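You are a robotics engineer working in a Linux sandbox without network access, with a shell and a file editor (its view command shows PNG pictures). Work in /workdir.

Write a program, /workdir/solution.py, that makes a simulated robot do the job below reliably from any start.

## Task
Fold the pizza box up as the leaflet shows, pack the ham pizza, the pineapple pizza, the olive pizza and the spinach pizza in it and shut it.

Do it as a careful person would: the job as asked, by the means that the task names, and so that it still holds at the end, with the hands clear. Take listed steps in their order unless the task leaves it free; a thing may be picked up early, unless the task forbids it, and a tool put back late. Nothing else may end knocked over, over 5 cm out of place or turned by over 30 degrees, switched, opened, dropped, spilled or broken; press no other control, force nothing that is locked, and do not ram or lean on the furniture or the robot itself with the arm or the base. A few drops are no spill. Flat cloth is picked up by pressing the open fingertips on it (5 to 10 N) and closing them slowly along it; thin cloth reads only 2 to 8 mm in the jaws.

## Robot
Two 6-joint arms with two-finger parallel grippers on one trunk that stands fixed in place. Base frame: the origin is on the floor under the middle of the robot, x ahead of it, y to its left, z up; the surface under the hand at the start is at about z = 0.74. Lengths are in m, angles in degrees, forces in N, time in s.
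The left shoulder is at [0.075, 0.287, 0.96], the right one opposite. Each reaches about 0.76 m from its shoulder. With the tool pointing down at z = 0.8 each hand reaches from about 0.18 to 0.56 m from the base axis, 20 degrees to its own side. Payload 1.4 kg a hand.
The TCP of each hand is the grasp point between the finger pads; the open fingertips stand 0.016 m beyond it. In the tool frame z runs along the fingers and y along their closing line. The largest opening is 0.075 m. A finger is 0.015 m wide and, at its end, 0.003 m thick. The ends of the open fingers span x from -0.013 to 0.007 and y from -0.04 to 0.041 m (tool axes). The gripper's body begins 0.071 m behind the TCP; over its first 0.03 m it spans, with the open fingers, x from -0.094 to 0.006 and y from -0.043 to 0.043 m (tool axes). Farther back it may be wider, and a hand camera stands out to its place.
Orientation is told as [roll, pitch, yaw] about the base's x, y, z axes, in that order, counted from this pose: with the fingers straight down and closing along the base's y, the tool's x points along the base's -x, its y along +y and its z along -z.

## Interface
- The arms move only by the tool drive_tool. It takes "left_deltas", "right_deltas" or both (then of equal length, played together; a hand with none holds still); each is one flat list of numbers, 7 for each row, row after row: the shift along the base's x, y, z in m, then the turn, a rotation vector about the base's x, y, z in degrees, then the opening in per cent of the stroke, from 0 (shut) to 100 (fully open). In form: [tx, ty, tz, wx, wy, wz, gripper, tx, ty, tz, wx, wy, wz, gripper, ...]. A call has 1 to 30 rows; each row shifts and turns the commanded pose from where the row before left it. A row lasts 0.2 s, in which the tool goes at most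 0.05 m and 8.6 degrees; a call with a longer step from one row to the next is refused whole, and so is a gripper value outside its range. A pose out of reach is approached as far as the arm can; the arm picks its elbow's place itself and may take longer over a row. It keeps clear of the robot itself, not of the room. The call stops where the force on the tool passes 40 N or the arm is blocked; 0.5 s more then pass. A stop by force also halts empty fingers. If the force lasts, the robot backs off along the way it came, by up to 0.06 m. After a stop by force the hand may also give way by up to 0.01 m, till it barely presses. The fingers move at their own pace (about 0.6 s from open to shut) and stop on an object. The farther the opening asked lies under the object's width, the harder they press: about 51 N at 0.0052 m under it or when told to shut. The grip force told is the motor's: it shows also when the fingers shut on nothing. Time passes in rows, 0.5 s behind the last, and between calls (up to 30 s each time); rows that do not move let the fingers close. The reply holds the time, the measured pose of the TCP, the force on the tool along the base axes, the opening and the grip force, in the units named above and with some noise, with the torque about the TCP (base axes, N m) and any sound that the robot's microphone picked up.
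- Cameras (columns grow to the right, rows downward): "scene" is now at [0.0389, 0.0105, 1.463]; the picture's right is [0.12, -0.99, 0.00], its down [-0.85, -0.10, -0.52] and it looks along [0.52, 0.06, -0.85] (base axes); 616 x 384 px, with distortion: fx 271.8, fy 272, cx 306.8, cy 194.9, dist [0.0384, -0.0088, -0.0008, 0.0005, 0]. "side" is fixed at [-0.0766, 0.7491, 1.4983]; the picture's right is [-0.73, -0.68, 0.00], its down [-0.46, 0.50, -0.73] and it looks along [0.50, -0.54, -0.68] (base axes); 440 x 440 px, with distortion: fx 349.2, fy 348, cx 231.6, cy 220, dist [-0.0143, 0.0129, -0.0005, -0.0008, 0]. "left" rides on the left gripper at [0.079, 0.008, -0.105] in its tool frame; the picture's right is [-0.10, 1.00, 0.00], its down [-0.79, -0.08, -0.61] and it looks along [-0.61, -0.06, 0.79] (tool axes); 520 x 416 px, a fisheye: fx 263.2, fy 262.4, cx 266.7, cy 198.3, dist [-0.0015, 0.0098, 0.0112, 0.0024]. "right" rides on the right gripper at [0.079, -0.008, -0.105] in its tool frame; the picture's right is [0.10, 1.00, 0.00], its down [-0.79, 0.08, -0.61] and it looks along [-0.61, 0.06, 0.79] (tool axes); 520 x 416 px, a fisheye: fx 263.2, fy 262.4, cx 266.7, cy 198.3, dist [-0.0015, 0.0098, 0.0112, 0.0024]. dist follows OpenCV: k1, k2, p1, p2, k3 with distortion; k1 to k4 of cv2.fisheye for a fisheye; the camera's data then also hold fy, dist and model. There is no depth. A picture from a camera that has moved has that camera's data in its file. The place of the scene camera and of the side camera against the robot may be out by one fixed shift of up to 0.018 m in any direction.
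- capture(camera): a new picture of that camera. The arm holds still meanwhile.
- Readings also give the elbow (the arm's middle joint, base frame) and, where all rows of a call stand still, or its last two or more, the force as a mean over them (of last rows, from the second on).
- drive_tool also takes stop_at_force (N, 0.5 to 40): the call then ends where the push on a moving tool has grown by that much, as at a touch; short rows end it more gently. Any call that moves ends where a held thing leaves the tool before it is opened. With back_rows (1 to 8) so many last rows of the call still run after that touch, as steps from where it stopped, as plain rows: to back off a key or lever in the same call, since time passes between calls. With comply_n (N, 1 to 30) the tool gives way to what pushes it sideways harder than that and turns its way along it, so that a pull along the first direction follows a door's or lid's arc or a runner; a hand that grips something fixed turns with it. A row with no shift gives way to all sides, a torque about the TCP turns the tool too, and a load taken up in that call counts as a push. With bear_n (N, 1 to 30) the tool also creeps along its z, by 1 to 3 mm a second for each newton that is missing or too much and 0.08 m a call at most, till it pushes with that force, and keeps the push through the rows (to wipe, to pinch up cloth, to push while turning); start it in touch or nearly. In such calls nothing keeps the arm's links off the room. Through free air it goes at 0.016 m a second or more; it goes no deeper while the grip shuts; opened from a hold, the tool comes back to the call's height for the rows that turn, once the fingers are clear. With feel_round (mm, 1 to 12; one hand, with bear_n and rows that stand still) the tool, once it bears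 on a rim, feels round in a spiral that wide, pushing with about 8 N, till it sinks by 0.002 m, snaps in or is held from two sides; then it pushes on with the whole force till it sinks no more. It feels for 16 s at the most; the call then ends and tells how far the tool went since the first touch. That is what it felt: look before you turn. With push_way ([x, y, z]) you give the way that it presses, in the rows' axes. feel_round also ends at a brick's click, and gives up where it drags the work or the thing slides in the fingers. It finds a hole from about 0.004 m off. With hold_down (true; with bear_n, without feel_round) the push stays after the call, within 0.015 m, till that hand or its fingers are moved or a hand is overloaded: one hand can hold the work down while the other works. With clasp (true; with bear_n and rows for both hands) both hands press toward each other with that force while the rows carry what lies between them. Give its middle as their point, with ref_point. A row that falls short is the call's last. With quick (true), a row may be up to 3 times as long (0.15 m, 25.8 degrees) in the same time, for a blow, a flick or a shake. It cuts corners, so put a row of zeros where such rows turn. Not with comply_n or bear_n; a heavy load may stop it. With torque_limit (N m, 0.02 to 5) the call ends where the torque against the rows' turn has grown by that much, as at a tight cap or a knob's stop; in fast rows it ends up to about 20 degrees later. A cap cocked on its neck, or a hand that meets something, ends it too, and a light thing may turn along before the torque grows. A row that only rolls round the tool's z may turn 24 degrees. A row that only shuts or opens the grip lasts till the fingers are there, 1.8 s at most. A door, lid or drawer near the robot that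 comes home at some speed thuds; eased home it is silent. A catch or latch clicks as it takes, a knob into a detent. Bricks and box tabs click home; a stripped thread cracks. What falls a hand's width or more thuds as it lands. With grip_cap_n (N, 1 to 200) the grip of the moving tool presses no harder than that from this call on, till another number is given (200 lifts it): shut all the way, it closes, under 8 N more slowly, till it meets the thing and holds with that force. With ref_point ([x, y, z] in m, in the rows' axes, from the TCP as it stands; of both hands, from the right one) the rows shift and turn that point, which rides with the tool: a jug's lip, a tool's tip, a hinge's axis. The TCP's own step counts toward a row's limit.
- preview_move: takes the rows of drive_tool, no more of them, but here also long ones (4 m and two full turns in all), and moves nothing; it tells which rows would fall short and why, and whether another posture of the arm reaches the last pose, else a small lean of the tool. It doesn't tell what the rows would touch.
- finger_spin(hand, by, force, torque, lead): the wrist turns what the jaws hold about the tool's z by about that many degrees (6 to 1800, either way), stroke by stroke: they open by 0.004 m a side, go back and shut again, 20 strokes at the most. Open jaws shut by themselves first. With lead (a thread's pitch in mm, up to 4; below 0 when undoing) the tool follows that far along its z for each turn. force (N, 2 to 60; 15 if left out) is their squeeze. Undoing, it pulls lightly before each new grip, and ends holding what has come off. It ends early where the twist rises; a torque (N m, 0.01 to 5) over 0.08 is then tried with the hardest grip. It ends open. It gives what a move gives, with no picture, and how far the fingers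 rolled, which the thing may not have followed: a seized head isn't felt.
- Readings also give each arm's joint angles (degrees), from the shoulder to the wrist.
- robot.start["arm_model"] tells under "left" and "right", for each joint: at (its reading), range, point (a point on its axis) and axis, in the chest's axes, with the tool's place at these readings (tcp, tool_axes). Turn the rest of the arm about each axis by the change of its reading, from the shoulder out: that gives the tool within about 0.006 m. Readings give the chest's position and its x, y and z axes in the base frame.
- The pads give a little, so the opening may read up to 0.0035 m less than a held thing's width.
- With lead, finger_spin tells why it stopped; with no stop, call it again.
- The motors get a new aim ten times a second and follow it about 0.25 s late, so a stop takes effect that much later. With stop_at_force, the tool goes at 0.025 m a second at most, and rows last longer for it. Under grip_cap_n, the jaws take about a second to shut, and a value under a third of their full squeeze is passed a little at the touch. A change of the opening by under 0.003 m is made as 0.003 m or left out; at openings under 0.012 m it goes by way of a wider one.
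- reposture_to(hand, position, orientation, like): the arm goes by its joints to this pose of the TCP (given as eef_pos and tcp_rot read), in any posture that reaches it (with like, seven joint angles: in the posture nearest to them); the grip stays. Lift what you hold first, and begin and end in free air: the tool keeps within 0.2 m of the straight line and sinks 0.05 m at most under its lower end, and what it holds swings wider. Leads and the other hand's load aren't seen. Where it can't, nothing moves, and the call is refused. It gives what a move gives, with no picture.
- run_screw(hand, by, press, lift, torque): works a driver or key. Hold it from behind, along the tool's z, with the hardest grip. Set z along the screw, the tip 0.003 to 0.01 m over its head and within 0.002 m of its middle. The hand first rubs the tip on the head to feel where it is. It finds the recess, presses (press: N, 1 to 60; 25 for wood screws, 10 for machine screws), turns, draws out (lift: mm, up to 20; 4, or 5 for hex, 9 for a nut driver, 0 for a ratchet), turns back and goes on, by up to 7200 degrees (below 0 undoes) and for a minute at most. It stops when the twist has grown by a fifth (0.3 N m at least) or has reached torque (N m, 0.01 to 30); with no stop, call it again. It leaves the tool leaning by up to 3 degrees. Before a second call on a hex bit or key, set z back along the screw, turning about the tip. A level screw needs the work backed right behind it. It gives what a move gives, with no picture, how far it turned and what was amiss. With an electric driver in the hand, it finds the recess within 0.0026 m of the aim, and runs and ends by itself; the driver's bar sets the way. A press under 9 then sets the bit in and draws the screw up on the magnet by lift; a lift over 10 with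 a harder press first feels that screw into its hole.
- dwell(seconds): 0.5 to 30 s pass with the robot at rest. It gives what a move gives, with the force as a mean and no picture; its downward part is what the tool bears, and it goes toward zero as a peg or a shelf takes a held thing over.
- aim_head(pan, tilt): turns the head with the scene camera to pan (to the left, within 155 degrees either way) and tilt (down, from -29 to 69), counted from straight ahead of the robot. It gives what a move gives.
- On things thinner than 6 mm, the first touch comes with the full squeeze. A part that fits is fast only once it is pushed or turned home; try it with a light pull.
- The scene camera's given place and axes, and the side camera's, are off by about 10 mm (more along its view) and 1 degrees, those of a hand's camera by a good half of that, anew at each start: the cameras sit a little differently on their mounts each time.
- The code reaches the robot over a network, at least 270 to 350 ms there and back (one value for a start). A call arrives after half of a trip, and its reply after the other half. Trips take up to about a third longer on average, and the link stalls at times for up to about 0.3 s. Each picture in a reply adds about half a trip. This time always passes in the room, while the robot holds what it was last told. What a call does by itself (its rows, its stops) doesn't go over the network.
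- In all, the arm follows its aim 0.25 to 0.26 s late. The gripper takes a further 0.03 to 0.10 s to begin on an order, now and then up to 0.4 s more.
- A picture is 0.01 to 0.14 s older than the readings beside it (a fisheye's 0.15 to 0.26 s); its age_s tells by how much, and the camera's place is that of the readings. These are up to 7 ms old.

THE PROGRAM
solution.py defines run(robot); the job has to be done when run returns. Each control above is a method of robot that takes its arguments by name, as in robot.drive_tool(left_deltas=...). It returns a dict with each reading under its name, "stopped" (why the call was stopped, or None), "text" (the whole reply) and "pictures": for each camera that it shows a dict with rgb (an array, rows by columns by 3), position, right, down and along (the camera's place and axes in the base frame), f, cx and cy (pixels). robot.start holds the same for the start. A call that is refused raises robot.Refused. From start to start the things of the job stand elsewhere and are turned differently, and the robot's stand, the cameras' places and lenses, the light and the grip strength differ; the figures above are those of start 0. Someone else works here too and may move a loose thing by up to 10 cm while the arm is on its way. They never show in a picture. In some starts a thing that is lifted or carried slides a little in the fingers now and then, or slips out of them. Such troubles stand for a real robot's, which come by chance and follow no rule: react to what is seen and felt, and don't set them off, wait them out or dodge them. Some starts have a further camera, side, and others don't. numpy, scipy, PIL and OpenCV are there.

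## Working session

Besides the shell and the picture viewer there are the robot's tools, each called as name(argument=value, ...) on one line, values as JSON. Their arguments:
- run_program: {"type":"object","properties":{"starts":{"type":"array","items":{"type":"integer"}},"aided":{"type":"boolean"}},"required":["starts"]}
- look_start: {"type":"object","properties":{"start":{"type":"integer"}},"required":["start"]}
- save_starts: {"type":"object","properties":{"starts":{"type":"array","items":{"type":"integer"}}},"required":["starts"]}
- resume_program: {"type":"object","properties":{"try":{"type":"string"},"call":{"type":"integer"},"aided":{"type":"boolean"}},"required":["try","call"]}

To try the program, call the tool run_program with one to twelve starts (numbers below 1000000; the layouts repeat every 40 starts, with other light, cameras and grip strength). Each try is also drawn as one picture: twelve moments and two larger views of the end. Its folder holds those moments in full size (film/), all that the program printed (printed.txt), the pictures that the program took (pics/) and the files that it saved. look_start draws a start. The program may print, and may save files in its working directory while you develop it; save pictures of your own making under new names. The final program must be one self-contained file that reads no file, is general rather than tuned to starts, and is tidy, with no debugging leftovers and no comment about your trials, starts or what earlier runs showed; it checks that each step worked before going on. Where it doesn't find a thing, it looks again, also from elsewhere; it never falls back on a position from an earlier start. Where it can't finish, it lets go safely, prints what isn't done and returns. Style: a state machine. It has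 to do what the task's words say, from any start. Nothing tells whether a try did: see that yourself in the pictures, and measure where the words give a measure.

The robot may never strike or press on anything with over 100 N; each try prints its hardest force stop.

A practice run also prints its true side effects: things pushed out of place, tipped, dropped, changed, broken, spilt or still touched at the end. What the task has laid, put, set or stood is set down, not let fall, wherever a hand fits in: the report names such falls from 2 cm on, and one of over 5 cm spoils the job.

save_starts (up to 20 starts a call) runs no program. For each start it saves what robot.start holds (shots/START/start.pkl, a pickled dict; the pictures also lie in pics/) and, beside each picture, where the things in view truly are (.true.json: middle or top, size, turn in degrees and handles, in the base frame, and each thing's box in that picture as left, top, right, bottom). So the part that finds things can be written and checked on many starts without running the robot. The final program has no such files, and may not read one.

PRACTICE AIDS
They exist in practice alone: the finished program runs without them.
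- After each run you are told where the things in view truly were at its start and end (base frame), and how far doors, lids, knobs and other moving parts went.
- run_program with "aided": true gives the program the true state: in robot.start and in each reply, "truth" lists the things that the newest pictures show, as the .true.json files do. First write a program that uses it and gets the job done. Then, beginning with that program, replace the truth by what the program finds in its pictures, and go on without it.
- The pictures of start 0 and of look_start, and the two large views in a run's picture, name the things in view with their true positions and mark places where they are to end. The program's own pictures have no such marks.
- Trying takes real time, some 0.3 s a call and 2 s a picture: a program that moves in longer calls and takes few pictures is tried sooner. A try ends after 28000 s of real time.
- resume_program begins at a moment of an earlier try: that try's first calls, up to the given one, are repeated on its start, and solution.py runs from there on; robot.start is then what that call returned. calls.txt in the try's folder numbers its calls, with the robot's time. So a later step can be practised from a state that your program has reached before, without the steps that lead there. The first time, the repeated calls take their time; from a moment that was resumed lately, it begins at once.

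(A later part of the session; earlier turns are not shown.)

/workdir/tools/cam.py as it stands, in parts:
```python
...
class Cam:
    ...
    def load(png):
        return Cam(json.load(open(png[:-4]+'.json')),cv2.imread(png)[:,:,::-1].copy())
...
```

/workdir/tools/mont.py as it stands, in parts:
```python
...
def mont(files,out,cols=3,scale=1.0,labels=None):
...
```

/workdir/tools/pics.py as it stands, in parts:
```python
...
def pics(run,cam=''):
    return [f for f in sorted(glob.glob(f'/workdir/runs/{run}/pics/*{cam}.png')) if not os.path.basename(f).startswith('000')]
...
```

```bash
cd /workdir; cat src/motion.py
```

```text
import numpy as np
import cv2
from scipy.spatial.transform import Rotation

HANDS = ('left', 'right')
DOWN = np.diag([-1.0, 1.0, -1.0])
JOINTS = [0, 1, 3, 4, 5, 6]
STIFFNESS = np.array([80.0, 80.0, 80.0, 10.0, 10.0, 10.0])
DRAG = np.radians([0.33, 1.05, 0.85, 0.55, 0.55, 0.55])
SAG = np.radians([-0.04, 0.08, -0.35, 0.0, 0.0, 0.0])
STROKE = 0.075


def turn(axis, degrees):
    return Rotation.from_euler(axis, degrees, degrees=True).as_matrix()


def rotation(vector):
    return cv2.Rodrigues(np.asarray(vector, float))[0]


def rotvec(matrix):
    return Rotation.from_matrix(matrix).as_rotvec()


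class Chain:
    """Kinematics of one arm."""

    def __init__(self, model, chest):
        self.rest = np.radians(model['at'])[JOINTS]
        self.limits = np.radians(model['range'])[JOINTS]
        self.points = np.array(model['point'])[JOINTS] + chest
        axes = np.array(model['axis'])[JOINTS]
        self.axes = axes / np.linalg.norm(axes, axis=1)[:, None]
        self.tcp = np.array(model['tcp']) + chest
        self.tool = Rotation.from_matrix(np.array(model['tool_axes']).T).as_matrix()

    def forward(self, q, point=np.zeros(3)):
        rot, shift = np.eye(3), np.zeros(3)
        points, axes = np.empty((6, 3)), np.empty((6, 3))
        for i in range(6):
            points[i], axes[i] = rot @ self.points[i] + shift, rot @ self.axes[i]
            step = rotation(self.axes[i] * (q[i] - self.rest[i]))
            shift = shift + rot @ (self.points[i] - step @ self.points[i])
            rot = rot @ step
        tool = rot @ self.tool
        place = rot @ self.tcp + shift + tool @ point
        return place, tool, np.vstack([np.cross(axes, place - points).T, axes.T])

    def inverse(self, place, tool, q, point=np.zeros(3), margin=0.0):
        weight = np.array([1, 1, 1, 0.1, 0.1, 0.1])
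        for _ in range(30):
            p, r, jac = self.forward(q, point)
            error = np.r_[place - p, rotvec(tool @ r.T)] * weight
            if np.linalg.norm(error) < 1e-4:
                break
            jac = jac * weight[:, None]
            step = jac.T @ np.linalg.solve(jac @ jac.T + 2e-5 * np.eye(6), error)
            step *= min(1.0, 0.4 / np.abs(step).max())
            q = np.clip(q + step, self.limits[:, 0] + margin, self.limits[:, 1] - margin)
        return q, np.linalg.norm(error)


class Pose:
    """A point of the fingers at a place, with the tool's axes, the opening and the force it should exert."""

    def __init__(self, place, tool, gap=0.0, finger=0, push=(0, 0, 0), speed=0.15, grip=False, spot=(-0.001, 0.016)):
        self.spot = spot
        self.place, self.tool, self.gap, self.finger = np.array(place, float), tool, gap, finger
        self.push, self.speed, self.grip = np.array(push, float), speed, grip

    def point(self, gap=None):
        return np.array([self.spot[0], self.finger * (self.gap if gap is None else gap) / 2, self.spot[1]])

    def but(self, **changes):
        return Pose(**{**self.__dict__, **changes})


class Arm:
    """Turns wanted poses into rows, allowing for the joints' give and friction."""

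    def __init__(self, name, start):
        self.name = name
        self.chain = Chain(start['arm_model'][name], np.array(start['chest position']))
        self.read(start)
        self.reset()

    def read(self, reply):
        n = self.name
        self.tcp = np.array(reply[n + '_eef_pos'])
        self.tool = turn('xyz', reply[n + '_tcp_rot']) @ DOWN
        self.width = reply[n + '_width']
        self.force = np.array(reply[n + '_wrist_force'])
        self.q = self.chain.inverse(self.tcp, self.tool, np.radians(reply[n + '_joint angles'])[JOINTS])[0]

    def reset(self):
        self.aim = self.tcp, self.tool
        gap = self.want.gap if hasattr(self, 'want') else self.width
        self.want = Pose(np.zeros(3), self.tool, gap)
        self.want.place = self.tcp + self.tool @ self.want.point()
        self.q_want, self.lead, self.trim = self.q, np.zeros(6), np.zeros(6)

    def tip(self, finger=None):
        pose = self.want if finger is None else self.want.but(finger=finger)
        return self.tcp + self.tool @ pose.point(self.width)

    def row(self, place, tool, point, push, gap):
        q, miss = self.chain.inverse(place, tool, self.q_want, point, np.radians(2))
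        self.miss = max(self.miss, miss)
        self.lead = np.clip(self.lead + (q - self.q_want) / np.radians(0.15), -1, 1)
        self.q_want = q
        give = self.chain.forward(q, point)[2][:3].T @ push / STIFFNESS
        aim = np.clip(q + SAG + DRAG * self.lead + give + self.trim, *self.chain.limits.T)
        p, r, _ = self.chain.forward(aim)
        shift, twist = p - self.aim[0], np.degrees(rotvec(r @ self.aim[1].T))
        self.aim = p, r
        count = int(max(np.linalg.norm(shift) / 0.049, np.linalg.norm(twist) / 8.5)) + 1
        return [[*(shift / count), *(twist / count), min(100.0, 100 * gap / STROKE)]] * count

    def rows(self, path):
        rows, self.miss = [], 0.0
        for goal in path:
            old = self.want
            twist = rotvec(goal.tool @ old.tool.T)
            count = int(max(np.linalg.norm(goal.place - old.place) / (0.2 * goal.speed), np.linalg.norm(twist) / np.radians(7),
                            np.linalg.norm(goal.push - old.push) / 5, abs(goal.gap - old.gap) / 0.02)) + 1
            for s in np.arange(1, count + 1) / count:
                rows += self.row(old.place + s * (goal.place - old.place), rotation(s * twist) @ old.tool,
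                                 old.point() + s * (goal.point() - old.point()), old.push + s * (goal.push - old.push),
                                 0.0 if goal.grip else old.gap + s * (goal.gap - old.gap))
            self.want = goal
        return rows
```

```bash
cd /workdir; cat src/dev1.py src/dev2.py
```

```text
import pickle
np.set_printoptions(precision=4,suppress=True,linewidth=200)
class B:
    def __init__(s,robot,resume=None):
        s.r=robot; s.shown=[]; s.strict=True; s.T={}; s.log=[]
        if resume:
            s.log=pickle.load(open('/workdir/runs/%s/log.pkl'%resume[0],'rb'))[:resume[1]+1]
            s.arms={h:Arm(h,s.log[0][0]) for h in HANDS}
            for r,st in s.log:
                for t in r.get('truth',[]) or []: s.T[t['name'].replace('pizza box ','')]=t
                if 'left_eef_pos' in r: s.last=r
            for h,a in s.arms.items():
                a.read(s.last); a.reset(); st=s.log[-1][1][h]
                if isinstance(st,dict): a.__dict__.update(st); a.want=Pose(**st['want'])
                else: a.aim=st; a.want.gap=0 if a.width<0.002 else a.width
        else:
            s.arms={h:Arm(h,robot.start) for h in HANDS}; s.note(robot.start)
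        s.L=s.arms['left']; s.R=s.arms['right']
    def note(s,r):
        for t in r.get('truth',[]) or []: s.T[t['name'].replace('pizza box ','')]=t
        if 'left_eef_pos' in r:
            s.last=r
            for a in s.arms.values(): a.read(r)
        s.log.append(({k:v for k,v in r.items() if k!='pictures'},{h:dict(aim=a.aim,want=dict(a.want.__dict__),q_want=a.q_want,lead=a.lead,trim=a.trim) for h,a in s.arms.items()}))
        return r
    def save(s): pickle.dump(s.log,open('log.pkl','wb'))
    def box(s):
        t=s.T['pizza box']; return np.array([*t['centre'][:2],0.74]),turn('z',t['yaw']+90)
    def P(s,u,v,z,rot=np.eye(3),gap=0,finger=0,F=(0,0,0),sp=0.15,grip=False):
        o,Rb=s.frame
        return Pose(o+Rb@np.array([u,v,z])/1000,Rb@rot@DOWN,gap/1000,finger,Rb@np.array(F,float),sp,grip)
    def angles(s):
        ab=lambda n:{'lid':'lid','lid flap':'flap'}.get(n,''.join(w[0] for w in n.split()))
        return ' '.join('%s=%.0f'%(ab(n),t['now']) for n,t in sorted(s.T.items()) if 'now' in t and abs(t['now'])>1.6)
    def pic(s,c='scene'): return s.note(s.r.capture(camera=c))
    def go(s,tag='',hold=0,kw={},cap=None,**paths):
        kw=dict(kw)
        if cap: kw['grip_cap_n']=cap
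        rows={h:s.arms[h].rows(p if isinstance(p,list) else [p]) for h,p in paths.items()}
        n=max(map(len,rows.values()))+hold
        for h in rows: rows[h]+=[[0]*6+[rows[h][-1][6]]]*(n-len(rows[h]))
        for i in range(0,n,30):
            r=s.note(s.r.drive_tool(**{h+'_deltas':[float(x) for row in rows[h][i:i+30] for x in row] for h in rows},**kw))
            if r['stopped'] or 'out of reach' in r['text']:
                print('STOP',r['stopped'],[l for l in r['text'].split('\n') if 'out of reach' in l]); s.save()
                if s.strict: s.show(tag,rows); raise SystemExit
                for h in HANDS: s.arms[h].reset()
                break
        if tag: s.show(tag,rows)
        return r
    def show(s,tag,hands=()):
        o,Rb=s.box(); txt=''; r=s.last
        f=lambda v:' '.join('%d'%round(x) for x in v)
        for h in hands:
            a=s.arms[h]
            txt+=' %s[%s] e[%s] F[%s] M[%s] w%.0f/%.0f%s'%(h[0].upper(),f(1000*Rb.T@(a.tip()-o)),f(1000*Rb.T@(a.tip()-a.want.place)),f(-Rb.T@a.force),f(-10*Rb.T@np.array(r[h+'_moment'])),1000*a.width,r[h+'_grasp_force'],' MISS %.3f'%a.miss if a.miss>0.002 else '')
        extra=[l for l in r['text'].split('\n') if not l.startswith(('clock','left_','right_','chest','head','left joints','right joints','stopped','stops so')) and 'out of reach' not in (l)]
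        t=s.T['pizza box']
        ang=s.angles().split(); new=[x for x in ang if x not in s.shown]+[x.split('=')[0]+'=0' for x in s.shown if x.split('=')[0] not in [y.split('=')[0] for y in ang]]; s.shown=ang
        print('%d %s%s | %s %.0f %s %s'%(len(s.log)-1,tag,txt,f(1000*np.array(t['centre'])),t['yaw']+90,' '.join(new),extra or ''))
X=lambda a:turn('x',a)
Y=lambda a:turn('y',a)
Z=lambda a:turn('z',a)
sin=lambda a:np.sin(np.radians(a))
cos=lambda a:np.cos(np.radians(a))
UP=np.array([0,0,1.])
def lean(n,deg): return rotation(np.cross(UP,[n[0],n[1],0])*np.radians(deg))
class Flap:
    def __init__(s,b,h,c,n,W,yaw=0,pitch=0):
        s.b,s.h,s.W=b,h,W; s.c=np.array([*c,0.]); s.n=np.array([*n,0.]); s.a=b.arms[h]
        y=Z(yaw)[:,1]; s.f=-np.sign(y@s.n); s.base=Z(yaw)@Y(pitch); s.t0=0; s.slant=0
    def pose(s,d,t,gap,F,z=3,share=0,**k):
        R=lean(s.n,t+s.t0)@s.base; p=s.c-d*s.n+z*UP-s.f*share*gap*R[:,1]
        return s.b.P(*p,R,gap,s.f*(1-2*share),F=-F*(UP+s.slant*s.n),**k)
    def go(s,tag,p,**k): return s.b.go(tag,**{s.h:p},**k)
    def share(s,r,F):
        m=s.b.frame[1].T@np.array(r[s.h+'_moment']); return 0.5-m@np.cross(UP,s.n)/(F*s.a.width)
    def level(s,d,gap,F,t=-3):
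        s.go('',s.pose(d,t,gap,0,50),hold=1)
        r=s.go('land',[s.pose(d,t,gap,0,8,sp=0.1),s.pose(d,t,gap,F)],hold=1)
        for k in range(14):
            t+=1; r=s.go('',s.pose(d,t,gap,F,share=0.2))
            if s.share(r,F)>0.25: break
        print('level',t,'%.2f'%s.share(r,F)); s.t0+=t
def ear_path(b,side,end,angles,r=38,h=33,tilt=20,pitch=0,ths=72):
    e1=np.array([end,0,0.]); e2=np.array([0,side*cos(ths),sin(ths)]); e3=np.array([0,-side*sin(ths),cos(ths)])
    out=[]
    for a in angles:
        d=cos(a)*e1+sin(a)*e3; t=-sin(a)*e1+cos(a)*e3
        back=1.5+7*abs(cos(a))+(14 if t[0]>0 else 4)*abs(sin(a))
        p=np.array([86*end,94*side,1.5])+h*e2+r*d-back*t
        out.append(b.P(*p,lean((0,side),tilt)@Y(pitch),F=t*(1.5 if a>0 else 0),sp=0.08))
    return out

def chain(fw,wt,iw,s):
    d=lambda a:np.array([-cos(a),0,sin(a)]); a=fw+wt+iw
    return np.array([-89,0,1.5])+48*d(fw)+7*d(fw+wt)+s*d(a),np.array([sin(a),0,cos(a)])
def wait(b,t):
    b.note(b.r.dwell(seconds=t))
def overfold(b,f,F=25,d=30,cap=13,phi=38,t=14):
    f.go('',f.pose(d,-3,75,0,z=70))
    f.go('land',[f.pose(d,-3,75,0,z=10),f.pose(d,-3,75,F)],hold=1)
    f.go('shut',[f.pose(d,-3,55,F,grip=True),f.pose(d,-phi,20,F,grip=True)],cap=cap,hold=2)
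    wait(b,t); b.show('held',[f.h])
    f.go('off',[f.pose(d,-25,50,5),f.pose(d,-5,75,0,z=10),f.pose(d,0,75,0,z=100)],cap=200)
def outline(R,depth,faces=(-1,1)):
    """Corners of the shut fingers (mm from the tip), cut off at that height over the tip."""
    out=[]
    for x0,dx in ((5,0),(-5,-0.84)):
        for s in faces:
            p=R@DOWN@np.array([x0,3*s,0]); d=R@DOWN@np.array([dx,0.305*s,-1])
            out+=[p,p+d*np.clip((depth-p[2])/max(d[2],0.05),0,60)]
    return np.array(out)
def on_ear(side,end,a,r,z,R,faces=(-1,1)):
    d=np.array([end*cos(a),-side*sin(a),0]); t=np.array([-end*sin(a),-side*cos(a),0])
    pts=outline(R,48-z,faces); h=pts@t; w=np.exp((h-h.max())/1.5); c=w@pts/w.sum()
    return np.array([86*end,94*side,z])+(r-c@d)*d-(1.5+h.max())*t,t
def ear_pose(b,side,end,a,load=1):
    if end>0: R=lean((0,side),25)@Y(-5)
    elif side>0: R=lean((0,side),10)@Y(-22)@Z(97)
    else: R=lean((0,side),25)@Y(-5)@Z(160)
    d=np.array([end*cos(a),-side*sin(a),0]); t=np.array([-end*sin(a),-side*cos(a),0])
    p=np.array([86*end,94*side,np.interp(a,[35,80],[10,16])])+38*d-6*t
    return b.P(*p,R,F=load*np.interp(a,[-10,20,150],[0,1,3.5])*t,sp=0.08)
def ear_pinch(b,side,end,a,lam,pitch,load=1):
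    R=lean((0,side),lam)@Y(pitch)
    p,t=on_ear(side,end,a,41,np.interp(a,[50,100],[30,34]),R,(0,-side))
    gap=(95.5+np.interp(a,[110,130],[10,-1])-side*p[1])/cos(lam)
    return b.P(*p,R,gap,-side,F=load*np.interp(a,[60,100,150],[0,2.5,1.5])*np.array([-end,0,0]),sp=0.06)
def hold_on(b,hand,u,v,R,F=13,tag=''):
    b.go('',**{hand:[b.P(u,v,100,R),b.P(u,v,14,R)]},hold=1)
    b.go(tag,**{hand:[b.P(u,v,3,R,sp=0.04),b.P(u,v,3,R,F=(0,0,-F))]},hold=1)
def hold_off(b,hand):
    p=b.arms[hand].want.but(push=np.zeros(3),speed=0.15)
    b.go('',**{hand:[p,p.but(place=p.place+[0,0,0.1])]})
def ears(b,t=10,sides=(1,-1),ends=(-1,1),first=True):
    P=b.P
    above=lambda p,h:p.but(place=p.place+[0,0,h],speed=0.15)
    for side in sides:
        w,o=HANDS[::side]
        b.go('',**{w:P(0,side*170,110,lean((0,side),30))})
        hold_on(b,o,0,-side*35,lean((0,-side),25))
        for end in ends:
            b.frame=b.box()
            E=lambda a,load=1:[ear_pose(b,side,end,x,load) for x in a]
            if first:
                p=E([-35])[0]
                b.go('',**{w:[above(p,0.07),p]},hold=1)
                b.go('50',**{w:E([0,25,50])})
                b.go('95',**{w:E([65,80,95])},hold=8)
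                ps=E([75],0.5)+E([55,30],0)
                b.go('off',**{w:ps+[above(ps[-1],0.06)]})
            lam,pitch=(12,-25 if end>0 else -10) if side<0 else (3,-10 if end>0 else 0)
            E=lambda a,load=1:[ear_pinch(b,side,end,x,lam,pitch,load) for x in a]
            p=E([28])[0]
            b.go('',**{w:[above(p,0.04),p]},hold=1)
            top=143 if end<0 else 157
            b.go('110',**{w:E([60,85,110])})
            b.go('top',**{w:E([130,top])},hold=1)
            wait(b,t); b.show('held')
            ps=E([125,110],0.5)+E([90,70],0)
            b.go('off',**{w:ps+[above(ps[-1],0.05)]})
        hold_off(b,o)
        b.go('',**{w:P(0,side*170,110,lean((0,side),20))})
def servo(b,tag,hand,poses,limit=15,tol=2.5,tries=3,**k):
    a=b.arms[hand]; extra=getattr(a,'extra',np.zeros(3))
    for p in poses:
        for i in range(tries):
            b.go('',**{hand:p.but(push=p.push+extra)},**k)
            e=p.place-a.tip()
            J=a.chain.forward(a.q,p.point())[2][:3]
            if np.linalg.norm(e)<tol/1000: break
            extra=extra+0.8*np.linalg.solve((J/STIFFNESS)@J.T,e)
            extra*=min(1,limit/np.linalg.norm(extra))
        b.show(tag+' %d x%s'%(i,np.round(b.frame[1].T@extra).astype(int)),[hand])
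    a.extra=extra
def drag(b,du,R=np.eye(3),u=0,v=0):
    P=b.P; s=np.sign(du)
    b.go('',left=[P(u,v,100,R),P(u,v,8,R),P(u,v,3,R,F=(0,0,-10))],hold=1)
    b.go('drag',left=[P(u,v,3,R,F=(4*s,0,-10)),P(u+du+3*s,v,3,R,F=(4*s,0,-10),sp=0.05)],hold=1)
    b.go('up',left=[P(u+du,v,3,R),P(u+du,v,100,R)])
    b.frame=b.box()
def prebend(b):
    P=b.P
    b.go('',left=P(-122,25,90,Z(-90),75,1))
    f=Flap(b,'left',(-141,20),(-1,0),48,yaw=-90,pitch=0); F=23; d=15; f.slant=0.15
    f.level(d,71,F)
    f.go('shut',f.pose(d,0,48+d,F,share=0.2,grip=True),cap=16,hold=3)
    w=1000*f.a.width
    f.go('roll',f.pose(d,-32,w-3,F,grip=True),cap=16)
    f.go('off',[f.pose(d,-15,70,5),f.pose(d,-3,75,0,z=12)],hold=1,cap=200)
    d=19; b.frame=b.box()
    f.go('land',f.pose(d,-2,75,F),hold=1)
    f.go('shut',f.pose(d,-2,66,F,grip=True),cap=12,hold=4)
    f.go('roll',f.pose(d,-40,54,F,grip=True),cap=12)
    f.go('off',[f.pose(d,-15,70,5),f.pose(d,-3,75,0,z=12)],hold=1,cap=200)
    return f
def inner3(b,t=12):
    f=Flap(b,'left',(-141,22),(-1,0),48,yaw=-90,pitch=0); F=23; d=30; f.slant=0.15; f.t0=1
    f.go('',f.pose(d,-2,75,0,z=12))
    f.go('land',[f.pose(d,-2,75,0,sp=0.04),f.pose(d,-2,75,F)],hold=1)
    f.go('shut',f.pose(d,-2,66,F,grip=True),cap=13,hold=4)
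    f.go('roll',f.pose(d,-20,56,F,grip=True),cap=13,hold=1)
    f.go('roll',f.pose(d,-35,40,F,grip=True),cap=18,hold=2)
    f.go('roll',f.pose(d,-43,24,F,grip=True),cap=22,hold=2)
    wait(b,t); b.show('held',['left'])
    f.a.want.gap=f.a.width
    f.go('off',[f.pose(d,-40,50,15),f.pose(d,-25,70,5),f.pose(d,-5,75,0,z=10),f.pose(d,0,75,0,z=80)],cap=200)
RF=lambda t,s=-20:lean((-1,0),t)@Z(-90)@Y(s)
def front_up(b,v=12):
    P=b.P; R=RF
    b.go('',left=[P(-144,v,80,R(0),40),P(-144,v,26,R(0),40)])
    hold_on(b,'right',5,-40,lean((0,-1),30),15,'hold')
    b.go('pinch',left=P(-144,v,26,R(0),3,grip=True),cap=15,hold=4)
    def G(fw,**k):
        p,t=chain(fw,3,90,25)
        return P(*(p+[0,v,0]),R(-fw-3),3,grip=True,sp=0.06,**k)
    b.go('lift',left=[G(fw,F=np.array([sin(fw),0,cos(fw)])*1.5) for fw in (15,30,44)],hold=8)
    p=G(21)
    b.go('back',left=p)
    b.go('open',left=[p.but(gap=0.03,grip=False),P(-163,v,30,R(0),75,-1),P(-160,v,8,R(12),75,-1)],cap=200,hold=1)
    front_raise(b,v)
def front_raise(b,v):
    P=b.P; R=RF; path=[]
    for fw,lam in ((20,14),(35,20),(50,26),(65,32),(75,38),(84,45)):
        c=np.array([-89-56*cos(fw)-1.5*sin(fw),v,1.5+55*sin(fw)])
        e=np.interp(fw,[20,60,84],[14,20,26])
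        d=np.array([sin(lam),0,-cos(lam)]) if lam<90-fw else np.array([cos(fw),0,-sin(fw)])
        path.append(P(*(c+e*d+[1,0,0]),R(lam),75,-1,F=np.array([sin(fw),0,cos(fw)*0.5])*2,sp=0.06))
    servo(b,'raise','left',path,limit=6,tries=2)
def strokes(b,f,F=23,cap=14):
    W=f.W; d=18
    f.go('',f.pose(d,-3,W+d+7,0,z=90))
    f.level(d,W+d+7,F)
    f.go('shut',f.pose(d,0,W+d,F,share=0.2,grip=True),cap=cap,hold=3)
    w=1000*f.a.width
    f.go('roll',f.pose(d,-30,w-3,F,grip=True),cap=cap)
    f.a.want.gap=f.a.width
    f.go('off',[f.pose(d,-15,70,5),f.pose(d,-3,75,0,z=12)],hold=1,cap=200)
    d=24; b.frame=b.box()
    f.go('land',f.pose(d,-2,70,F),hold=1)
    f.go('shut',f.pose(d,-2,W+d,F,grip=True),cap=11,hold=4)
    f.go('roll',f.pose(d,-42,45,F,grip=True),cap=11)
    f.a.want.gap=f.a.width
    f.go('off',[f.pose(d,-15,70,5),f.pose(d,-3,75,0,z=12)],hold=1,cap=200)
def stroke3(b,f,F=23,d=32,t=12):
    b.frame=b.box()
    f.go('land',[f.pose(d,-2,75,0,z=12),f.pose(d,-2,75,0,sp=0.04),f.pose(d,-2,75,F)],hold=1)
    f.go('shut',f.pose(d,-2,66,F,grip=True),cap=11,hold=4)
    f.go('roll',f.pose(d,-20,50,F,grip=True),cap=11,hold=1)
    f.go('roll',f.pose(d,-35,35,F,grip=True),cap=15,hold=2)
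    f.go('roll',f.pose(d,-43,20,F,grip=True),cap=18,hold=2)
    wait(b,t); b.show('held',['left'])
    f.a.want.gap=f.a.width
    f.go('off',[f.pose(d,-40,45,15),f.pose(d,-25,70,5),f.pose(d,-5,75,0,z=10),f.pose(d,0,75,0,z=80)],cap=200)
def on_lid(Bw,L,s,n,v=0):
    """Point s along the lid from its hinge, n off its inner face."""
    t=Bw+L
    return np.array([89+48*cos(Bw)+s*cos(t)-n*sin(t),v,1.5+48*sin(Bw)+s*sin(t)+n*cos(t)]),np.array([-sin(t),0,cos(t)])
def slide(b,u,du,R=np.eye(3),v=0,F=9):
    P=b.P; s=np.sign(du)
    b.go('',left=[P(u,v,100,R),P(u,v,8,R),P(u,v,3,R,F=(0,0,-F))],hold=1)
    b.go('drag',left=[P(u,v,3,R,F=(0.6*F*s,0,-F)),P(u+du+5*s,v,3,R,F=(0.6*F*s,0,-F),sp=0.05)],hold=1)
    b.go('up',left=[P(u+du,v,3,R),P(u+du,v,100,R)])
    b.frame=b.box()
def back_up(b,t=10):
    P=b.P
    def G(th,gap=3,load=1,dn=0,**k):
        p,n=on_lid(min(th,90),max(th-90,0)+0,113,16+dn,91)
        return P(*p,Y(np.interp(th,[0,100],[-12,-72])),gap,F=load*1.2*n*(th>0),**k)
    b.go('',left=[G(0,40,dn=70),G(0,40)],hold=1)
    hold_on(b,'right',-40,-45,lean((-1,0),8)@Z(90)@Y(-27),13,'hold')
    b.go('pinch',left=G(0,grip=True),cap=12,hold=4)
    b.go('45',left=[G(a,grip=True,sp=0.1) for a in (15,30,45)])
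    b.go('100',left=[G(a,grip=True,sp=0.1) for a in (60,75,90,100)],hold=2)
    wait(b,t); b.show('held',['left'])
    b.go('back',left=[G(a,grip=True,load=0,sp=0.1) for a in (85,70,55)],hold=1)
    b.go('open',left=[G(55,30,0),G(55,30,0,dn=60)],cap=200)
    hold_off(b,'right')
def shutter(b,v=0,pitch=-12):
    P=b.P
    def H(Bw,L,dz=0,du=0,load=1):
        c,n=on_lid(Bw,L,168,-2,v)
        return P(*(c+[du,0,-18+dz]),RF(0,pitch),75,1,F=load*1.0*n,sp=0.1)
    def K(th,tilt,gap,F=1.5,Bw=90,s=None):
        c,n=on_lid(Bw,th-Bw,s or np.interp(th,[90,130],[148,120]),-3,v)
        return P(*c,RF(tilt,pitch),gap,1,F=F*n,sp=0.08)
    return H,K
def pack(b,name,u,v):
    R=Z(35)@Y(-24)@DOWN; c=np.array(b.T[name]['centre']); c[2]=0.75
    spot=(-0.001,0.012)
    G=lambda p,h,gap,**k:Pose(p+[0,0,h/1000],R,gap/1000,spot=spot,**k)
    b.go('',right=[G(c,100,75),G(c,30,75)],hold=1)
    b.go('down',right=G(c,6,75,speed=0.05),hold=2)
    b.go('grip',right=G(c,6,52,grip=True),hold=8,cap=4.5)
    b.go('lift',right=G(c,100,52,grip=True),hold=1)
    o,Rb=b.box(); p=o+Rb@np.array([u,v,3])/1000
    b.go('over',right=[G(p,90,52,grip=True),G(p,40,52,grip=True)],hold=1)
    b.go('set',right=G(p,3,52,grip=True,speed=0.05),hold=2)
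    print(1000*Rb.T@(np.array(b.T[name]['centre'])-o),b.T[name]['tilt'])
    b.R.want.gap=b.R.width
    b.go('open',right=G(p,3,62),hold=3)
    q=G(p,3,62); q.place=q.place+0.1*(Z(35)@Y(-10))[:,2]
    b.go('up',right=q)
    print(1000*Rb.T@(np.array(b.T[name]['centre'])-o),b.T[name]['tilt'])
def carry(b,x,y,yaw,u=10):
    P=b.P
    G=lambda z,gap,**k:P(u,94,z,Y(-5),gap,**k)
    b.go('',left=[G(110,36),G(30,36)],hold=1)
    b.go('pinch',left=G(30,3,grip=True),cap=20,hold=4)
    b.frame=(np.array([x,y,0.74]),Z(yaw))
    b.go('carry',left=G(30,3,grip=True,sp=0.08),hold=2)
    b.go('open',left=[G(30,24),G(110,24)],cap=200)
    b.frame=b.box()
```

```bash
cd /workdir; cat tools/cam.py tools/mont.py tools/pics.py tools/reach.py; cat runs/064_start0/solution.py | tail -45; ls runs/064_start0/pics | head -70; cat runs/064_start0/pics/005_left.json 2>/dev/null | head -60
```

```text
import numpy as np, cv2, json
class Cam:
    def __init__(s,d,rgb=None):
        s.p=np.array(d['position'],float); s.R=np.array([d['right'],d['down'],d['along']],float)
        U,_,V=np.linalg.svd(s.R); s.R=U@V
        s.K=np.array([[d['f'],0,d['cx']],[0,d['fy'],d['cy']],[0,0,1.]]); s.D=np.array(d['dist'],float); s.fish=d['model']=='fisheye'
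        s.rgb=rgb if rgb is not None else d.get('rgb')
    @staticmethod
    def load(png):
        return Cam(json.load(open(png[:-4]+'.json')),cv2.imread(png)[:,:,::-1].copy())
    def proj(s,P):
        P=np.asarray(P,float); q=(P-s.p)@s.R.T
        x,y,z=q[...,0],q[...,1],q[...,2]
        if s.fish:
            r=np.hypot(x,y)+1e-12; t=np.arctan2(r,z); k=s.D
            td=t*(1+k[0]*t**2+k[1]*t**4+k[2]*t**6+k[3]*t**8); u=x/r*td; v=y/r*td
        else:
            z=np.maximum(z,1e-3);a=x/z;b=y/z;r2=a*a+b*b;k=s.D;f=1+k[0]*r2+k[1]*r2**2+k[4]*r2**3
            u=a*f+2*k[2]*a*b+k[3]*(r2+2*a*a); v=b*f+k[2]*(r2+2*b*b)+2*k[3]*a*b
        return np.stack([u*s.K[0,0]+s.K[0,2],v*s.K[1,1]+s.K[1,2]],-1)
    def ray(s,uv):
        uv=np.asarray(uv,float).reshape(-1,1,2)
        n=(cv2.fisheye.undistortPoints(uv,s.K,s.D) if s.fish else cv2.undistortPoints(uv,s.K,s.D)).reshape(-1,2)
        d=np.c_[n,np.ones(len(n))]@s.R
        return d/np.linalg.norm(d,axis=1)[:,None]
    def onz(s,uv,z):
        d=s.ray(uv); return s.p+d*((z-s.p[2])/d[:,2])[:,None]
    def plane(s,o,a,b,w,h):
        j,i=np.meshgrid(np.arange(w),np.arange(h))
        P=np.asarray(o)+j[...,None]*np.asarray(a)+i[...,None]*np.asarray(b)
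        uv=s.proj(P).astype(np.float32)
        return cv2.remap(s.rgb,uv[...,0],uv[...,1],cv2.INTER_CUBIC)
import sys,cv2,numpy as np
def mont(files,out,cols=3,scale=1.0,labels=None):
    ims=[cv2.imread(f) if isinstance(f,str) else f for f in files]
    ims=[cv2.resize(i,None,fx=scale,fy=scale,interpolation=cv2.INTER_CUBIC if scale>1 else cv2.INTER_AREA) for i in ims]
    h=max(i.shape[0] for i in ims); w=max(i.shape[1] for i in ims)
    rows=(len(ims)+cols-1)//cols
    M=np.zeros((rows*h,cols*w,3),np.uint8)
    for k,i in enumerate(ims):
        r,c=divmod(k,cols); M[r*h:r*h+i.shape[0],c*w:c*w+i.shape[1]]=i
        lab=labels[k] if labels else (files[k][-28:] if isinstance(files[k],str) else str(k))
        cv2.putText(M,lab,(c*w+3,r*h+14),cv2.FONT_HERSHEY_SIMPLEX,0.45,(0,0,0),3)
        cv2.putText(M,lab,(c*w+3,r*h+14),cv2.FONT_HERSHEY_SIMPLEX,0.45,(0,255,255),1)
    cv2.imwrite(out,M)
if __name__=='__main__':
    mont(sys.argv[4:],sys.argv[1],int(sys.argv[2]),float(sys.argv[3]))
import glob,os
def pics(run,cam=''):
    return [f for f in sorted(glob.glob(f'/workdir/runs/{run}/pics/*{cam}.png')) if not os.path.basename(f).startswith('000')]
CAL=['064_start%d'%s for s in (0,4,7,10,14,17,20,22,26,29,33,38)]
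import sys,pickle,numpy as np
sys.path.insert(0,'src')
exec(open('src/motion.py').read()); exec(open('src/dev1.py').read()); exec(open('src/dev2.py').read())
start=pickle.load(open('shots/0/start.pkl','rb'))
arms={h:Arm(h,start) for h in HANDS}
def ik(h,place,tool,point,margin=3):
    a=arms[h]; q=a.q
    p0=a.tcp+a.tool@point; tw=rotvec(tool@a.tool.T)
    for s in np.linspace(0.2,1,5):
        q,m=a.chain.inverse(p0+s*(place-p0),rotation(s*tw)@a.tool,q,point,np.radians(margin))
    return q,m
if __name__=='__main__':
  print(np.degrees(arms['left'].chain.limits).round())
  for y in (0.1,0.14,0.2,0.25):
    for yaw in (-90,90):
        row=[]
        for pitch in (-40,-30,-20,-10,0,10,20):
            best=0
            for x in np.arange(0.46,0.62,0.005):
                q,m=ik('left',np.array([x,y,0.743]),Z(yaw)@Y(pitch)@DOWN,np.array([0,0,0.016]))
                if m<5e-4: best=x; bq=q
                else: break
            row.append(best)
        print(y,yaw,np.round(row,3),np.degrees(bq).round())
    spot=(-0.001,0.012)
    G=lambda p,h,gap,**k:Pose(p+[0,0,h/1000],R,gap/1000,spot=spot,**k)
    b.go('',right=[G(c,100,75),G(c,30,75)],hold=1)
    b.go('down',right=G(c,6,75,speed=0.05),hold=2)
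    b.go('grip',right=G(c,6,52,grip=True),hold=8,cap=4.5)
    b.go('lift',right=G(c,100,52,grip=True),hold=1)
    o,Rb=b.box(); p=o+Rb@np.array([u,v,3])/1000
    b.go('over',right=[G(p,90,52,grip=True),G(p,40,52,grip=True)],hold=1)
    b.go('set',right=G(p,3,52,grip=True,speed=0.05),hold=2)
    print(1000*Rb.T@(np.array(b.T[name]['centre'])-o),b.T[name]['tilt'])
    b.R.want.gap=b.R.width
    b.go('open',right=G(p,3,62),hold=3)
    q=G(p,3,62); q.place=q.place+0.1*(Z(35)@Y(-10))[:,2]
    b.go('up',right=q)
    print(1000*Rb.T@(np.array(b.T[name]['centre'])-o),b.T[name]['tilt'])
def carry(b,x,y,yaw,u=10):
    P=b.P
    G=lambda z,gap,**k:P(u,94,z,Y(-5),gap,**k)
    b.go('',left=[G(110,36),G(30,36)],hold=1)
    b.go('pinch',left=G(30,3,grip=True),cap=20,hold=4)
    b.frame=(np.array([x,y,0.74]),Z(yaw))
    b.go('carry',left=G(30,3,grip=True,sp=0.08),hold=2)
    b.go('open',left=[G(30,24),G(110,24)],cap=200)
    b.frame=b.box()
def run(robot):
    b=B(robot); b.frame=b.box(); b.strict=False
    o=b.frame[0].copy(); b.frame=(np.array([0.0,o[1],0.74]),np.eye(3)); P=b.P
    park={'left':Pose([0.25,0.45,0.98],DOWN,0.075),'right':Pose([0.25,-0.45,0.98],DOWN,0.075)}
    b.go('',**park,hold=2); b.pic(); b.pic('left'); b.pic('right')
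    x=max(1000*o[0],350)
    views=[(x+40,40,170,Z(-90)@Y(10)),(x+40,40,90,Z(-90)),(x-60,30,100,Z(-90)@Y(-10)),(x+120,40,110,X(0)@Y(-25)@Z(-90)),(x+20,20,120,Y(15)@Z(-90)),
           (x+20,60,100,Z(-45)),(x-20,0,150,Y(8)),(x,70,70,Y(0)),(x,-70,70,Y(-5)),(x,0,110,X(30)),(x,0,110,X(-30)),(x+90,0,120,Y(-10)),(x,0,120,Z(45)),(x,-20,120,Z(90)@Y(-5))]
    for u,v,z,R in views:
        b.go('',left=P(u,v,z,R,75),hold=4); b.pic('left')
    b.go('',left=park['left'],hold=1)
    b.frame=(np.array([0.0,min(o[1],0.13),0.74]),np.eye(3))
    views=[(x,-80,170,Z(90)@Y(-5)),(x,-60,90,Z(90)@Y(-15)),(x,-40,100,Z(60)@Y(-15)),(x,-70,100,Z(30)@Y(-10)),(x,-50,100,X(25)),(x-40,-60,120,X(25)@Z(130)),(x,-50,100,X(25)@Z(160)),(x+30,-100,140,Z(35)@Y(-24))]
    for u,v,z,R in views:
        b.go('',right=P(u,v,z,R,75),hold=4); b.pic('right')
    c=np.mean([t['centre'] for n,t in b.T.items() if n.endswith(' pizza')],0)
    b.go('',right=Pose(c+[-0.03,-0.03,0.16],Z(45)@DOWN,0.075),hold=4); b.pic('right')
    b.go('',right=Pose(c+[0,0,0.09],Z(35)@Y(-24)@DOWN,0.075),hold=4); b.pic('right')
    b.go('',right=Pose(c+[0,0,0.09],Z(35)@Y(-24)@DOWN,0.0),hold=4); b.pic('right')
    b.go('',right=park['right'],hold=1); b.pic(); b.show('end')
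    b.save()
000_left.json
000_left.png
000_right.json
000_right.png
000_scene.json
000_scene.png
000_side.json
000_side.png
002_scene.json
002_scene.png
003_left.json
003_left.png
004_right.json
004_right.png
007_left.json
007_left.png
009_left.json
009_left.png
012_left.json
012_left.png
014_left.json
014_left.png
017_left.json
017_left.png
019_left.json
019_left.png
022_left.json
022_left.png
024_left.json
024_left.png
027_left.json
027_left.png
029_left.json
029_left.png
032_left.json
032_left.png
034_left.json
034_left.png
037_left.json
037_left.png
039_left.json
039_left.png
044_right.json
044_right.png
046_right.json
046_right.png
049_right.json
049_right.png
051_right.json
051_right.png
054_right.json
054_right.png
057_right.json
057_right.png
059_right.json
059_right.png
062_right.json
062_right.png
064_right.json
064_right.png
067_right.json
067_right.png
069_right.json
069_right.png
072_scene.json
072_scene.png
```

```bash
cd /workdir; ls shots/0 shots/0/pics; python3 -c "
import json
d=json.load(open([f for f in __import__('glob').glob('shots/0/pics/*scene.true.json')][0]))
for t in d if isinstance(d,list) else d.items(): print(t)
"; for n in 045 047 050 051 052 038 063; do echo == $n; awk '/^def run/,0' runs/${n}_start0/solution.py; done
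```

```text
shots/0:
pics
start.pkl

shots/0/pics:
000_left.json
000_left.png
000_left.true.json
000_right.json
000_right.png
000_right.true.json
000_scene.json
000_scene.png
000_scene.true.json
000_side.json
000_side.png
000_side.true.json
('time_s', 0.0)
('things', [{'name': 'pizza box', 'centre': [0.373, 0.142, 0.741], 'size': [0.188, 0.178, 0.003], 'yaw': -92.0, 'tilt': 0, 'foot_top_z': [0.74, 0.743], 'box': [229, 194, 306, 254]}, {'name': 'ham pizza', 'centre': [0.41, -0.065, 0.759], 'size': [0.052, 0.052, 0.018], 'yaw': 70.0, 'tilt': 0, 'foot_top_z': [0.75, 0.768], 'box': [336, 204, 355, 222]}, {'name': 'pizza box inside', 'top': [0.374, 0.142, 0.743], 'size': [0.161, 0.141], 'yaw': -92.0}, {'name': 'pineapple pizza', 'centre': [0.379, -0.15, 0.759], 'size': [0.052, 0.052, 0.018], 'yaw': 140.0, 'tilt': 0, 'foot_top_z': [0.75, 0.768], 'box': [366, 217, 386, 236]}, {'name': 'olive pizza', 'centre': [0.494, -0.096, 0.759], 'size': [0.052, 0.052, 0.018], 'yaw': -150.0, 'tilt': 0, 'foot_top_z': [0.75, 0.768], 'box': [349, 181, 367, 198]}, {'name': 'spinach pizza', 'centre': [0.463, -0.181, 0.759], 'size': [0.052, 0.052, 0.018], 'yaw': -80.0, 'tilt': 0, 'foot_top_z': [0.75, 0.768], 'box': [377, 193, 396, 211]}, {'name': 'small beech board', 'centre': [0.437, -0.123, 0.745], 'size': [0.19, 0.19, 0.01], 'yaw': 70.0, 'tilt': 0, 'foot_top_z': [0.74, 0.75], 'box': [321, 172, 402, 253]}, {'name': 'pizza box right front ear', 'centre': [0.254, 0.028, 0.741], 'handles': [[0.232, 0.033, 0.741]], 'moves': 'turns', 'axis': [0.03, 1.0, 0.0], 'pivot': [0.283, 0.026, 0.741], 'now': -0.0, 'shut_open': [90.0, 0.0], 'box': [295, 252, 315, 277]}, {'name': 'pizza box front wall', 'centre': [0.26, 0.146, 0.741], 'moves': 'turns', 'axis': [0.03, 1.0, 0.0], 'pivot': [0.284, 0.145, 0.741], 'now':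 -0.0, 'shut_open': [90.0, 0.0], 'box': [223, 242, 297, 273]}, {'name': 'pizza box wall top', 'centre': [0.232, 0.147, 0.741], 'moves': 'turns', 'axis': [0.03, 1.0, 0.0], 'pivot': [0.236, 0.147, 0.741], 'now': -0.0, 'shut_open': [90.0, 0.0], 'box': [224, 259, 292, 274]}, {'name': 'pizza box inner wall', 'centre': [0.205, 0.148, 0.741], 'handles': [[0.19, 0.148, 0.741]], 'moves': 'turns', 'axis': [0.03, 1.0, 0.0], 'pivot': [0.229, 0.147, 0.741], 'now': 0.0, 'shut_open': [90.0, 0.0], 'box': [219, 262, 292, 290]}, {'name': 'pizza box right side', 'centre': [0.369, 0.024, 0.741], 'moves': 'turns', 'axis': [-1.0, 0.03, 0.0], 'pivot': [0.37, 0.048, 0.741], 'now': 0.0, 'shut_open': [90.0, 0.0], 'box': [298, 197, 324, 255]}, {'name': 'pizza box left front ear', 'centre': [0.262, 0.264, 0.741], 'handles': [[0.239, 0.255, 0.741]], 'moves': 'turns', 'axis': [0.03, 1.0, 0.0], 'pivot': [0.291, 0.264, 0.741], 'now': -0.0, 'shut_open': [90.0, 0.0], 'box': [208, 238, 229, 262]}, {'name': 'pizza box left side', 'centre': [0.376, 0.261, 0.741], 'moves': 'turns', 'axis': [1.0, -0.03, 0.0], 'pivot': [0.376, 0.236, 0.741], 'now': 0.0, 'shut_open': [90.0, 0.0], 'box': [213, 193, 241, 241]}, {'name': 'napkin', 'centre': [0.536, -0.398, 0.759], 'corners': [[0.454, -0.36, 0.762], [0.455, -0.478, 0.741], [0.66, -0.479, 0.741], [0.617, -0.27, 0.741]], 'top_z': 0.804, 'own_corners': [[0.519, -0.476, 0.741], [0.457, -0.378, 0.741], [0.627, -0.301, 0.741], [0.66, -0.479, 0.741]], 'lies_open': 0.32, 'box': [418, 161, 497, 221]}, {'name': 'pizza box right back ear', 'centre': [0.482, 0.021, 0.741], 'handles': [[0.502, 0.025, 0.741]], 'moves': 'turns', 'axis': [-0.03, -1.0, 0.0], 'pivot': [0.455, 0.021, 0.741], 'now': 0.0, 'shut_open': [90.0, 0.0], 'box': [310, 182, 325, 200]}])
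== 045
def run(robot):
    b=B(robot,('043_start0',184)); b.frame=b.box(); P=b.P; R=RF; v=12
    front_up(b,v)
    b.frame=b.box()
    N=lambda z,t,gap,F=(3,0),**k:P(-92,v,z,R(t),gap,-1,F=(F[0],0,F[1]),sp=0.06,**k)
    servo(b,'lean','left',[N(30,45,75,(2,0))],limit=8,tries=3)
    b.go('close',left=N(30,45,50).but(push=b.L.want.push),hold=1,cap=25)
    b.pic('left')
    for z,t,g,F in ((30,40,43,(2,-2)),(29,33,37,(1,-3)),(28,24,30,(1,-4)),(26,16,24,(2,-3)),(24,8,17,(2,-2)),(22,0,10,(2,0))):
        servo(b,'press','left',[N(z,t,g,F)],limit=8,tries=2,hold=2)
    b.go('squeeze',left=b.L.want.but(grip=True),hold=4,cap=200)
    b.pic('left')
    b.save()
== 047
def run(robot):
    b=B(robot,('046_start0',222)); b.frame=b.box(); P=b.P; R=RF; v=0
    b.strict=False
    hold_off(b,'right')
    N=lambda z,t,gap,F=(0,0),**k:P(-85.5,v,z,R(t),gap,0,F=(F[0],0,F[1]),sp=0.04,**k)
    b.go('loosen',left=N(31,0,16),hold=2)
    b.frame=b.box()
    b.go('down',left=N(9,0,16,(0,-5)),hold=3)
    b.frame=b.box()
    for cap in (15,30,200):
        b.go('squeeze',left=N(9,0,10,(0,-5),grip=True),hold=6,cap=cap)
    b.pic('left')
    wait(b,10); b.show('held')
    for k in range(2):
        b.go('loosen',left=N(9,0,14),hold=2)
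        b.go('squeeze',left=N(9,0,10,(0,-10),grip=True),hold=4)
    b.go('open',left=N(9,0,50),hold=2)
    b.pic('left')
    b.save()
== 050
def run(robot):
    b=B(robot,('047_start0',234)); b.frame=b.box(); P=b.P; R=RF; v=0
    b.strict=False
    hold_on(b,'right',15,-40,lean((0,-1),30),15,'hold')
    N=lambda v,z,s,gap,F=0,Fv=0,**k:P(-85.5,v,z,R(0,s),gap,0,F=(0,Fv,-F),**{'sp':0.05,**k})
    b.L.want.gap=0.009
    b.go('loosen',left=N(0,10,-20,22),hold=2)
    b.frame=b.box()
    b.go('slide',left=[N(48,10,-15,22,Fv=2),N(48,3,-15,22,8)],hold=2)
    hold_off(b,'right')
    b.go('park',right=P(0,-330,200))
    b.frame=b.box()
    b.go('close',left=N(48,3,-15,14,10),hold=2)
    for s in (0,10,15,20,25):
        b.go('pitch%d'%s,left=N(48,3,s,14,10),hold=2)
    b.pic('left'); b.pic()
    b.save()
== 051
def run(robot):
    b=B(robot,('050_start0',246)); b.frame=b.box(); P=b.P; R=RF; v=0
    b.strict=False
    a=b.L; spot=(-0.09,-0.071)
    p=a.tcp+a.tool@np.array([spot[0],0,spot[1]]); print('palm',1000*b.frame[1].T@(p-b.frame[0]))
    G=lambda F,gap=0.012:Pose(p,a.tool,gap,0,(0,0,-F),0.05,spot=spot)
    g={F:G(F) for F in (20,24,28,32,35)}
    a.want=G(20); a.want.gap=0.014
    for F in g:
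        r=b.go('F%d'%F,left=g[F],hold=3)
    b.pic('left')
    b.go('off',left=[g[20].but(push=np.zeros(3)),g[20].but(push=np.zeros(3),gap=0.05)],hold=2)
    b.go('up',left=a.want.but(place=a.want.place+[0,0,0.08]))
    b.pic('left'); b.show('end')
    b.save()
== 052
def run(robot):
    b=B(robot,('051_start0',251)); b.frame=b.box(); P=b.P; R=RF; v=0
    b.strict=False
    a=b.L; w=a.want
    w=w.but(place=w.place+[0.002,0,-0.004])
    G=lambda F,gap=0.012,**k:w.but(push=np.array([2,0,-F]),gap=gap,**k)
    for cap in (5,10,20,200):
        b.go('cap%d'%cap,left=G(32,grip=True),hold=6,cap=cap)
    b.go('F15',left=G(15,grip=True),hold=3)
    b.go('F5',left=G(5,grip=True),hold=3)
    for F in (20,28,35):
        b.go('F%d'%F,left=G(F,grip=True),hold=3)
    b.go('cap8',left=G(35,grip=True),hold=6,cap=8)
    b.go('cap3',left=G(35,grip=True),hold=6,cap=3)
    b.pic('left')
    b.save()
== 038
def run(robot):
    b=B(robot,('031_start0',71)); b.frame=b.box(); P=b.P
    for side,u,cap,phi in ((1,0,20,48),(-1,-20,28,52)):
        f=Flap(b,'left',(u,94*side),(0,side),48); F=23; d=42; f.slant=0.2
        f.go('',f.pose(d,-3,75,0,z=90))
        f.go('land',[f.pose(d,-3,75,0,z=10),f.pose(d,-3,75,0,sp=0.04),f.pose(d,-3,75,F)],hold=1)
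        f.go('a',[f.pose(d,-20,52,F),f.pose(d,-38,38,F)],cap=cap)
        f.go('b',[f.pose(d,-phi,22,F,grip=True)],cap=cap,hold=6)
        wait(b,5); b.show('held',[f.h]); b.pic('left')
        wait(b,8); b.show('held',[f.h])
        f.go('off',[f.pose(d,-30,50,5),f.pose(d,-5,75,0,z=10),f.pose(d,0,75,0,z=100)],cap=200)
        b.pic(); b.show('free'); b.frame=b.box()
    b.save()
== 063
def run(robot):
    b=B(robot,('062_start0',412)); b.frame=b.box(); P=b.P
    H,K=shutter(b)
    b.go('back',left=[K(110,0,75,0.5),H(75,18,load=0),H(55,18,load=0),H(42,16,0,15,0),H(42,16,80,15,0)])
    b.frame=b.box()
    carry(b,0.375,0.13,0)
    Bw,L=b.T['back wall']['now'],b.T['lid']['now']
    b.go('land',left=[P(50,50,280,RF(0,-12),75),H(Bw,L,70,22,0),H(Bw,L,0,22,0)],hold=1)
    b.go('60',left=[H(Bw,L),H(60,L)]); b.frame=b.box()
    b.go('75',left=[H(75,L)]); b.frame=b.box()
    b.go('115',left=[K(115,0,75)]); b.frame=b.box()
    b.go('130',left=[K(130,0,75)]); b.frame=b.box()
    b.go('150',left=[K(140,5,75),K(150,10,75)],hold=1); b.frame=b.box(); b.pic('left')
    b.strict=False
    b.go('160',left=[K(158,19,64),K(160,19,56)],hold=2); b.pic('left'); b.show('')
    b.go('168',left=[K(168,23,54)],hold=2); b.pic('left'); b.show('')
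    b.go('172',left=[K(172,18,54)],hold=2); b.pic('left'); b.show('')
    b.go('175',left=[K(173,14,62),K(175,5,75)],hold=2)
    b.go('180',left=[K(180,0,75,4)],hold=2)
    b.go('180',left=[K(180,0,75,8)],hold=2)
    wait(b,10); b.pic('left'); b.show('held')
    p=K(180,0,75,0)
    b.go('off',left=[p,p.but(place=p.place+[0,0,0.12])],hold=2)
    b.go('away',left=P(50,300,240),hold=2); b.pic(); b.show('end')
    wait(b,10); b.pic(); b.show('end')
    b.save()
```

```bash
cd /workdir; cat runs/064_start0/pics/007_left.json; python3 - <<'E'
import sys; sys.path.insert(0,'tools')
from pics import *; from mont import *
f=pics('064_start0','left')
mont(f[:15],'tmp/m.png',4,0.9)
E
```

```text
{"position": [0.4218, 0.2388, 1.0403], "right": [0.9954, -0.094, -0.0171], "down": [-0.075, -0.8787, 0.4714], "along": [-0.0594, -0.468, -0.8817], "f": 263.2, "cx": 266.7, "cy": 198.3, "fy": 262.4, "dist": [-0.0015, 0.0098, 0.0112, 0.0024], "model": "fisheye", "age_s": 0.207}
```

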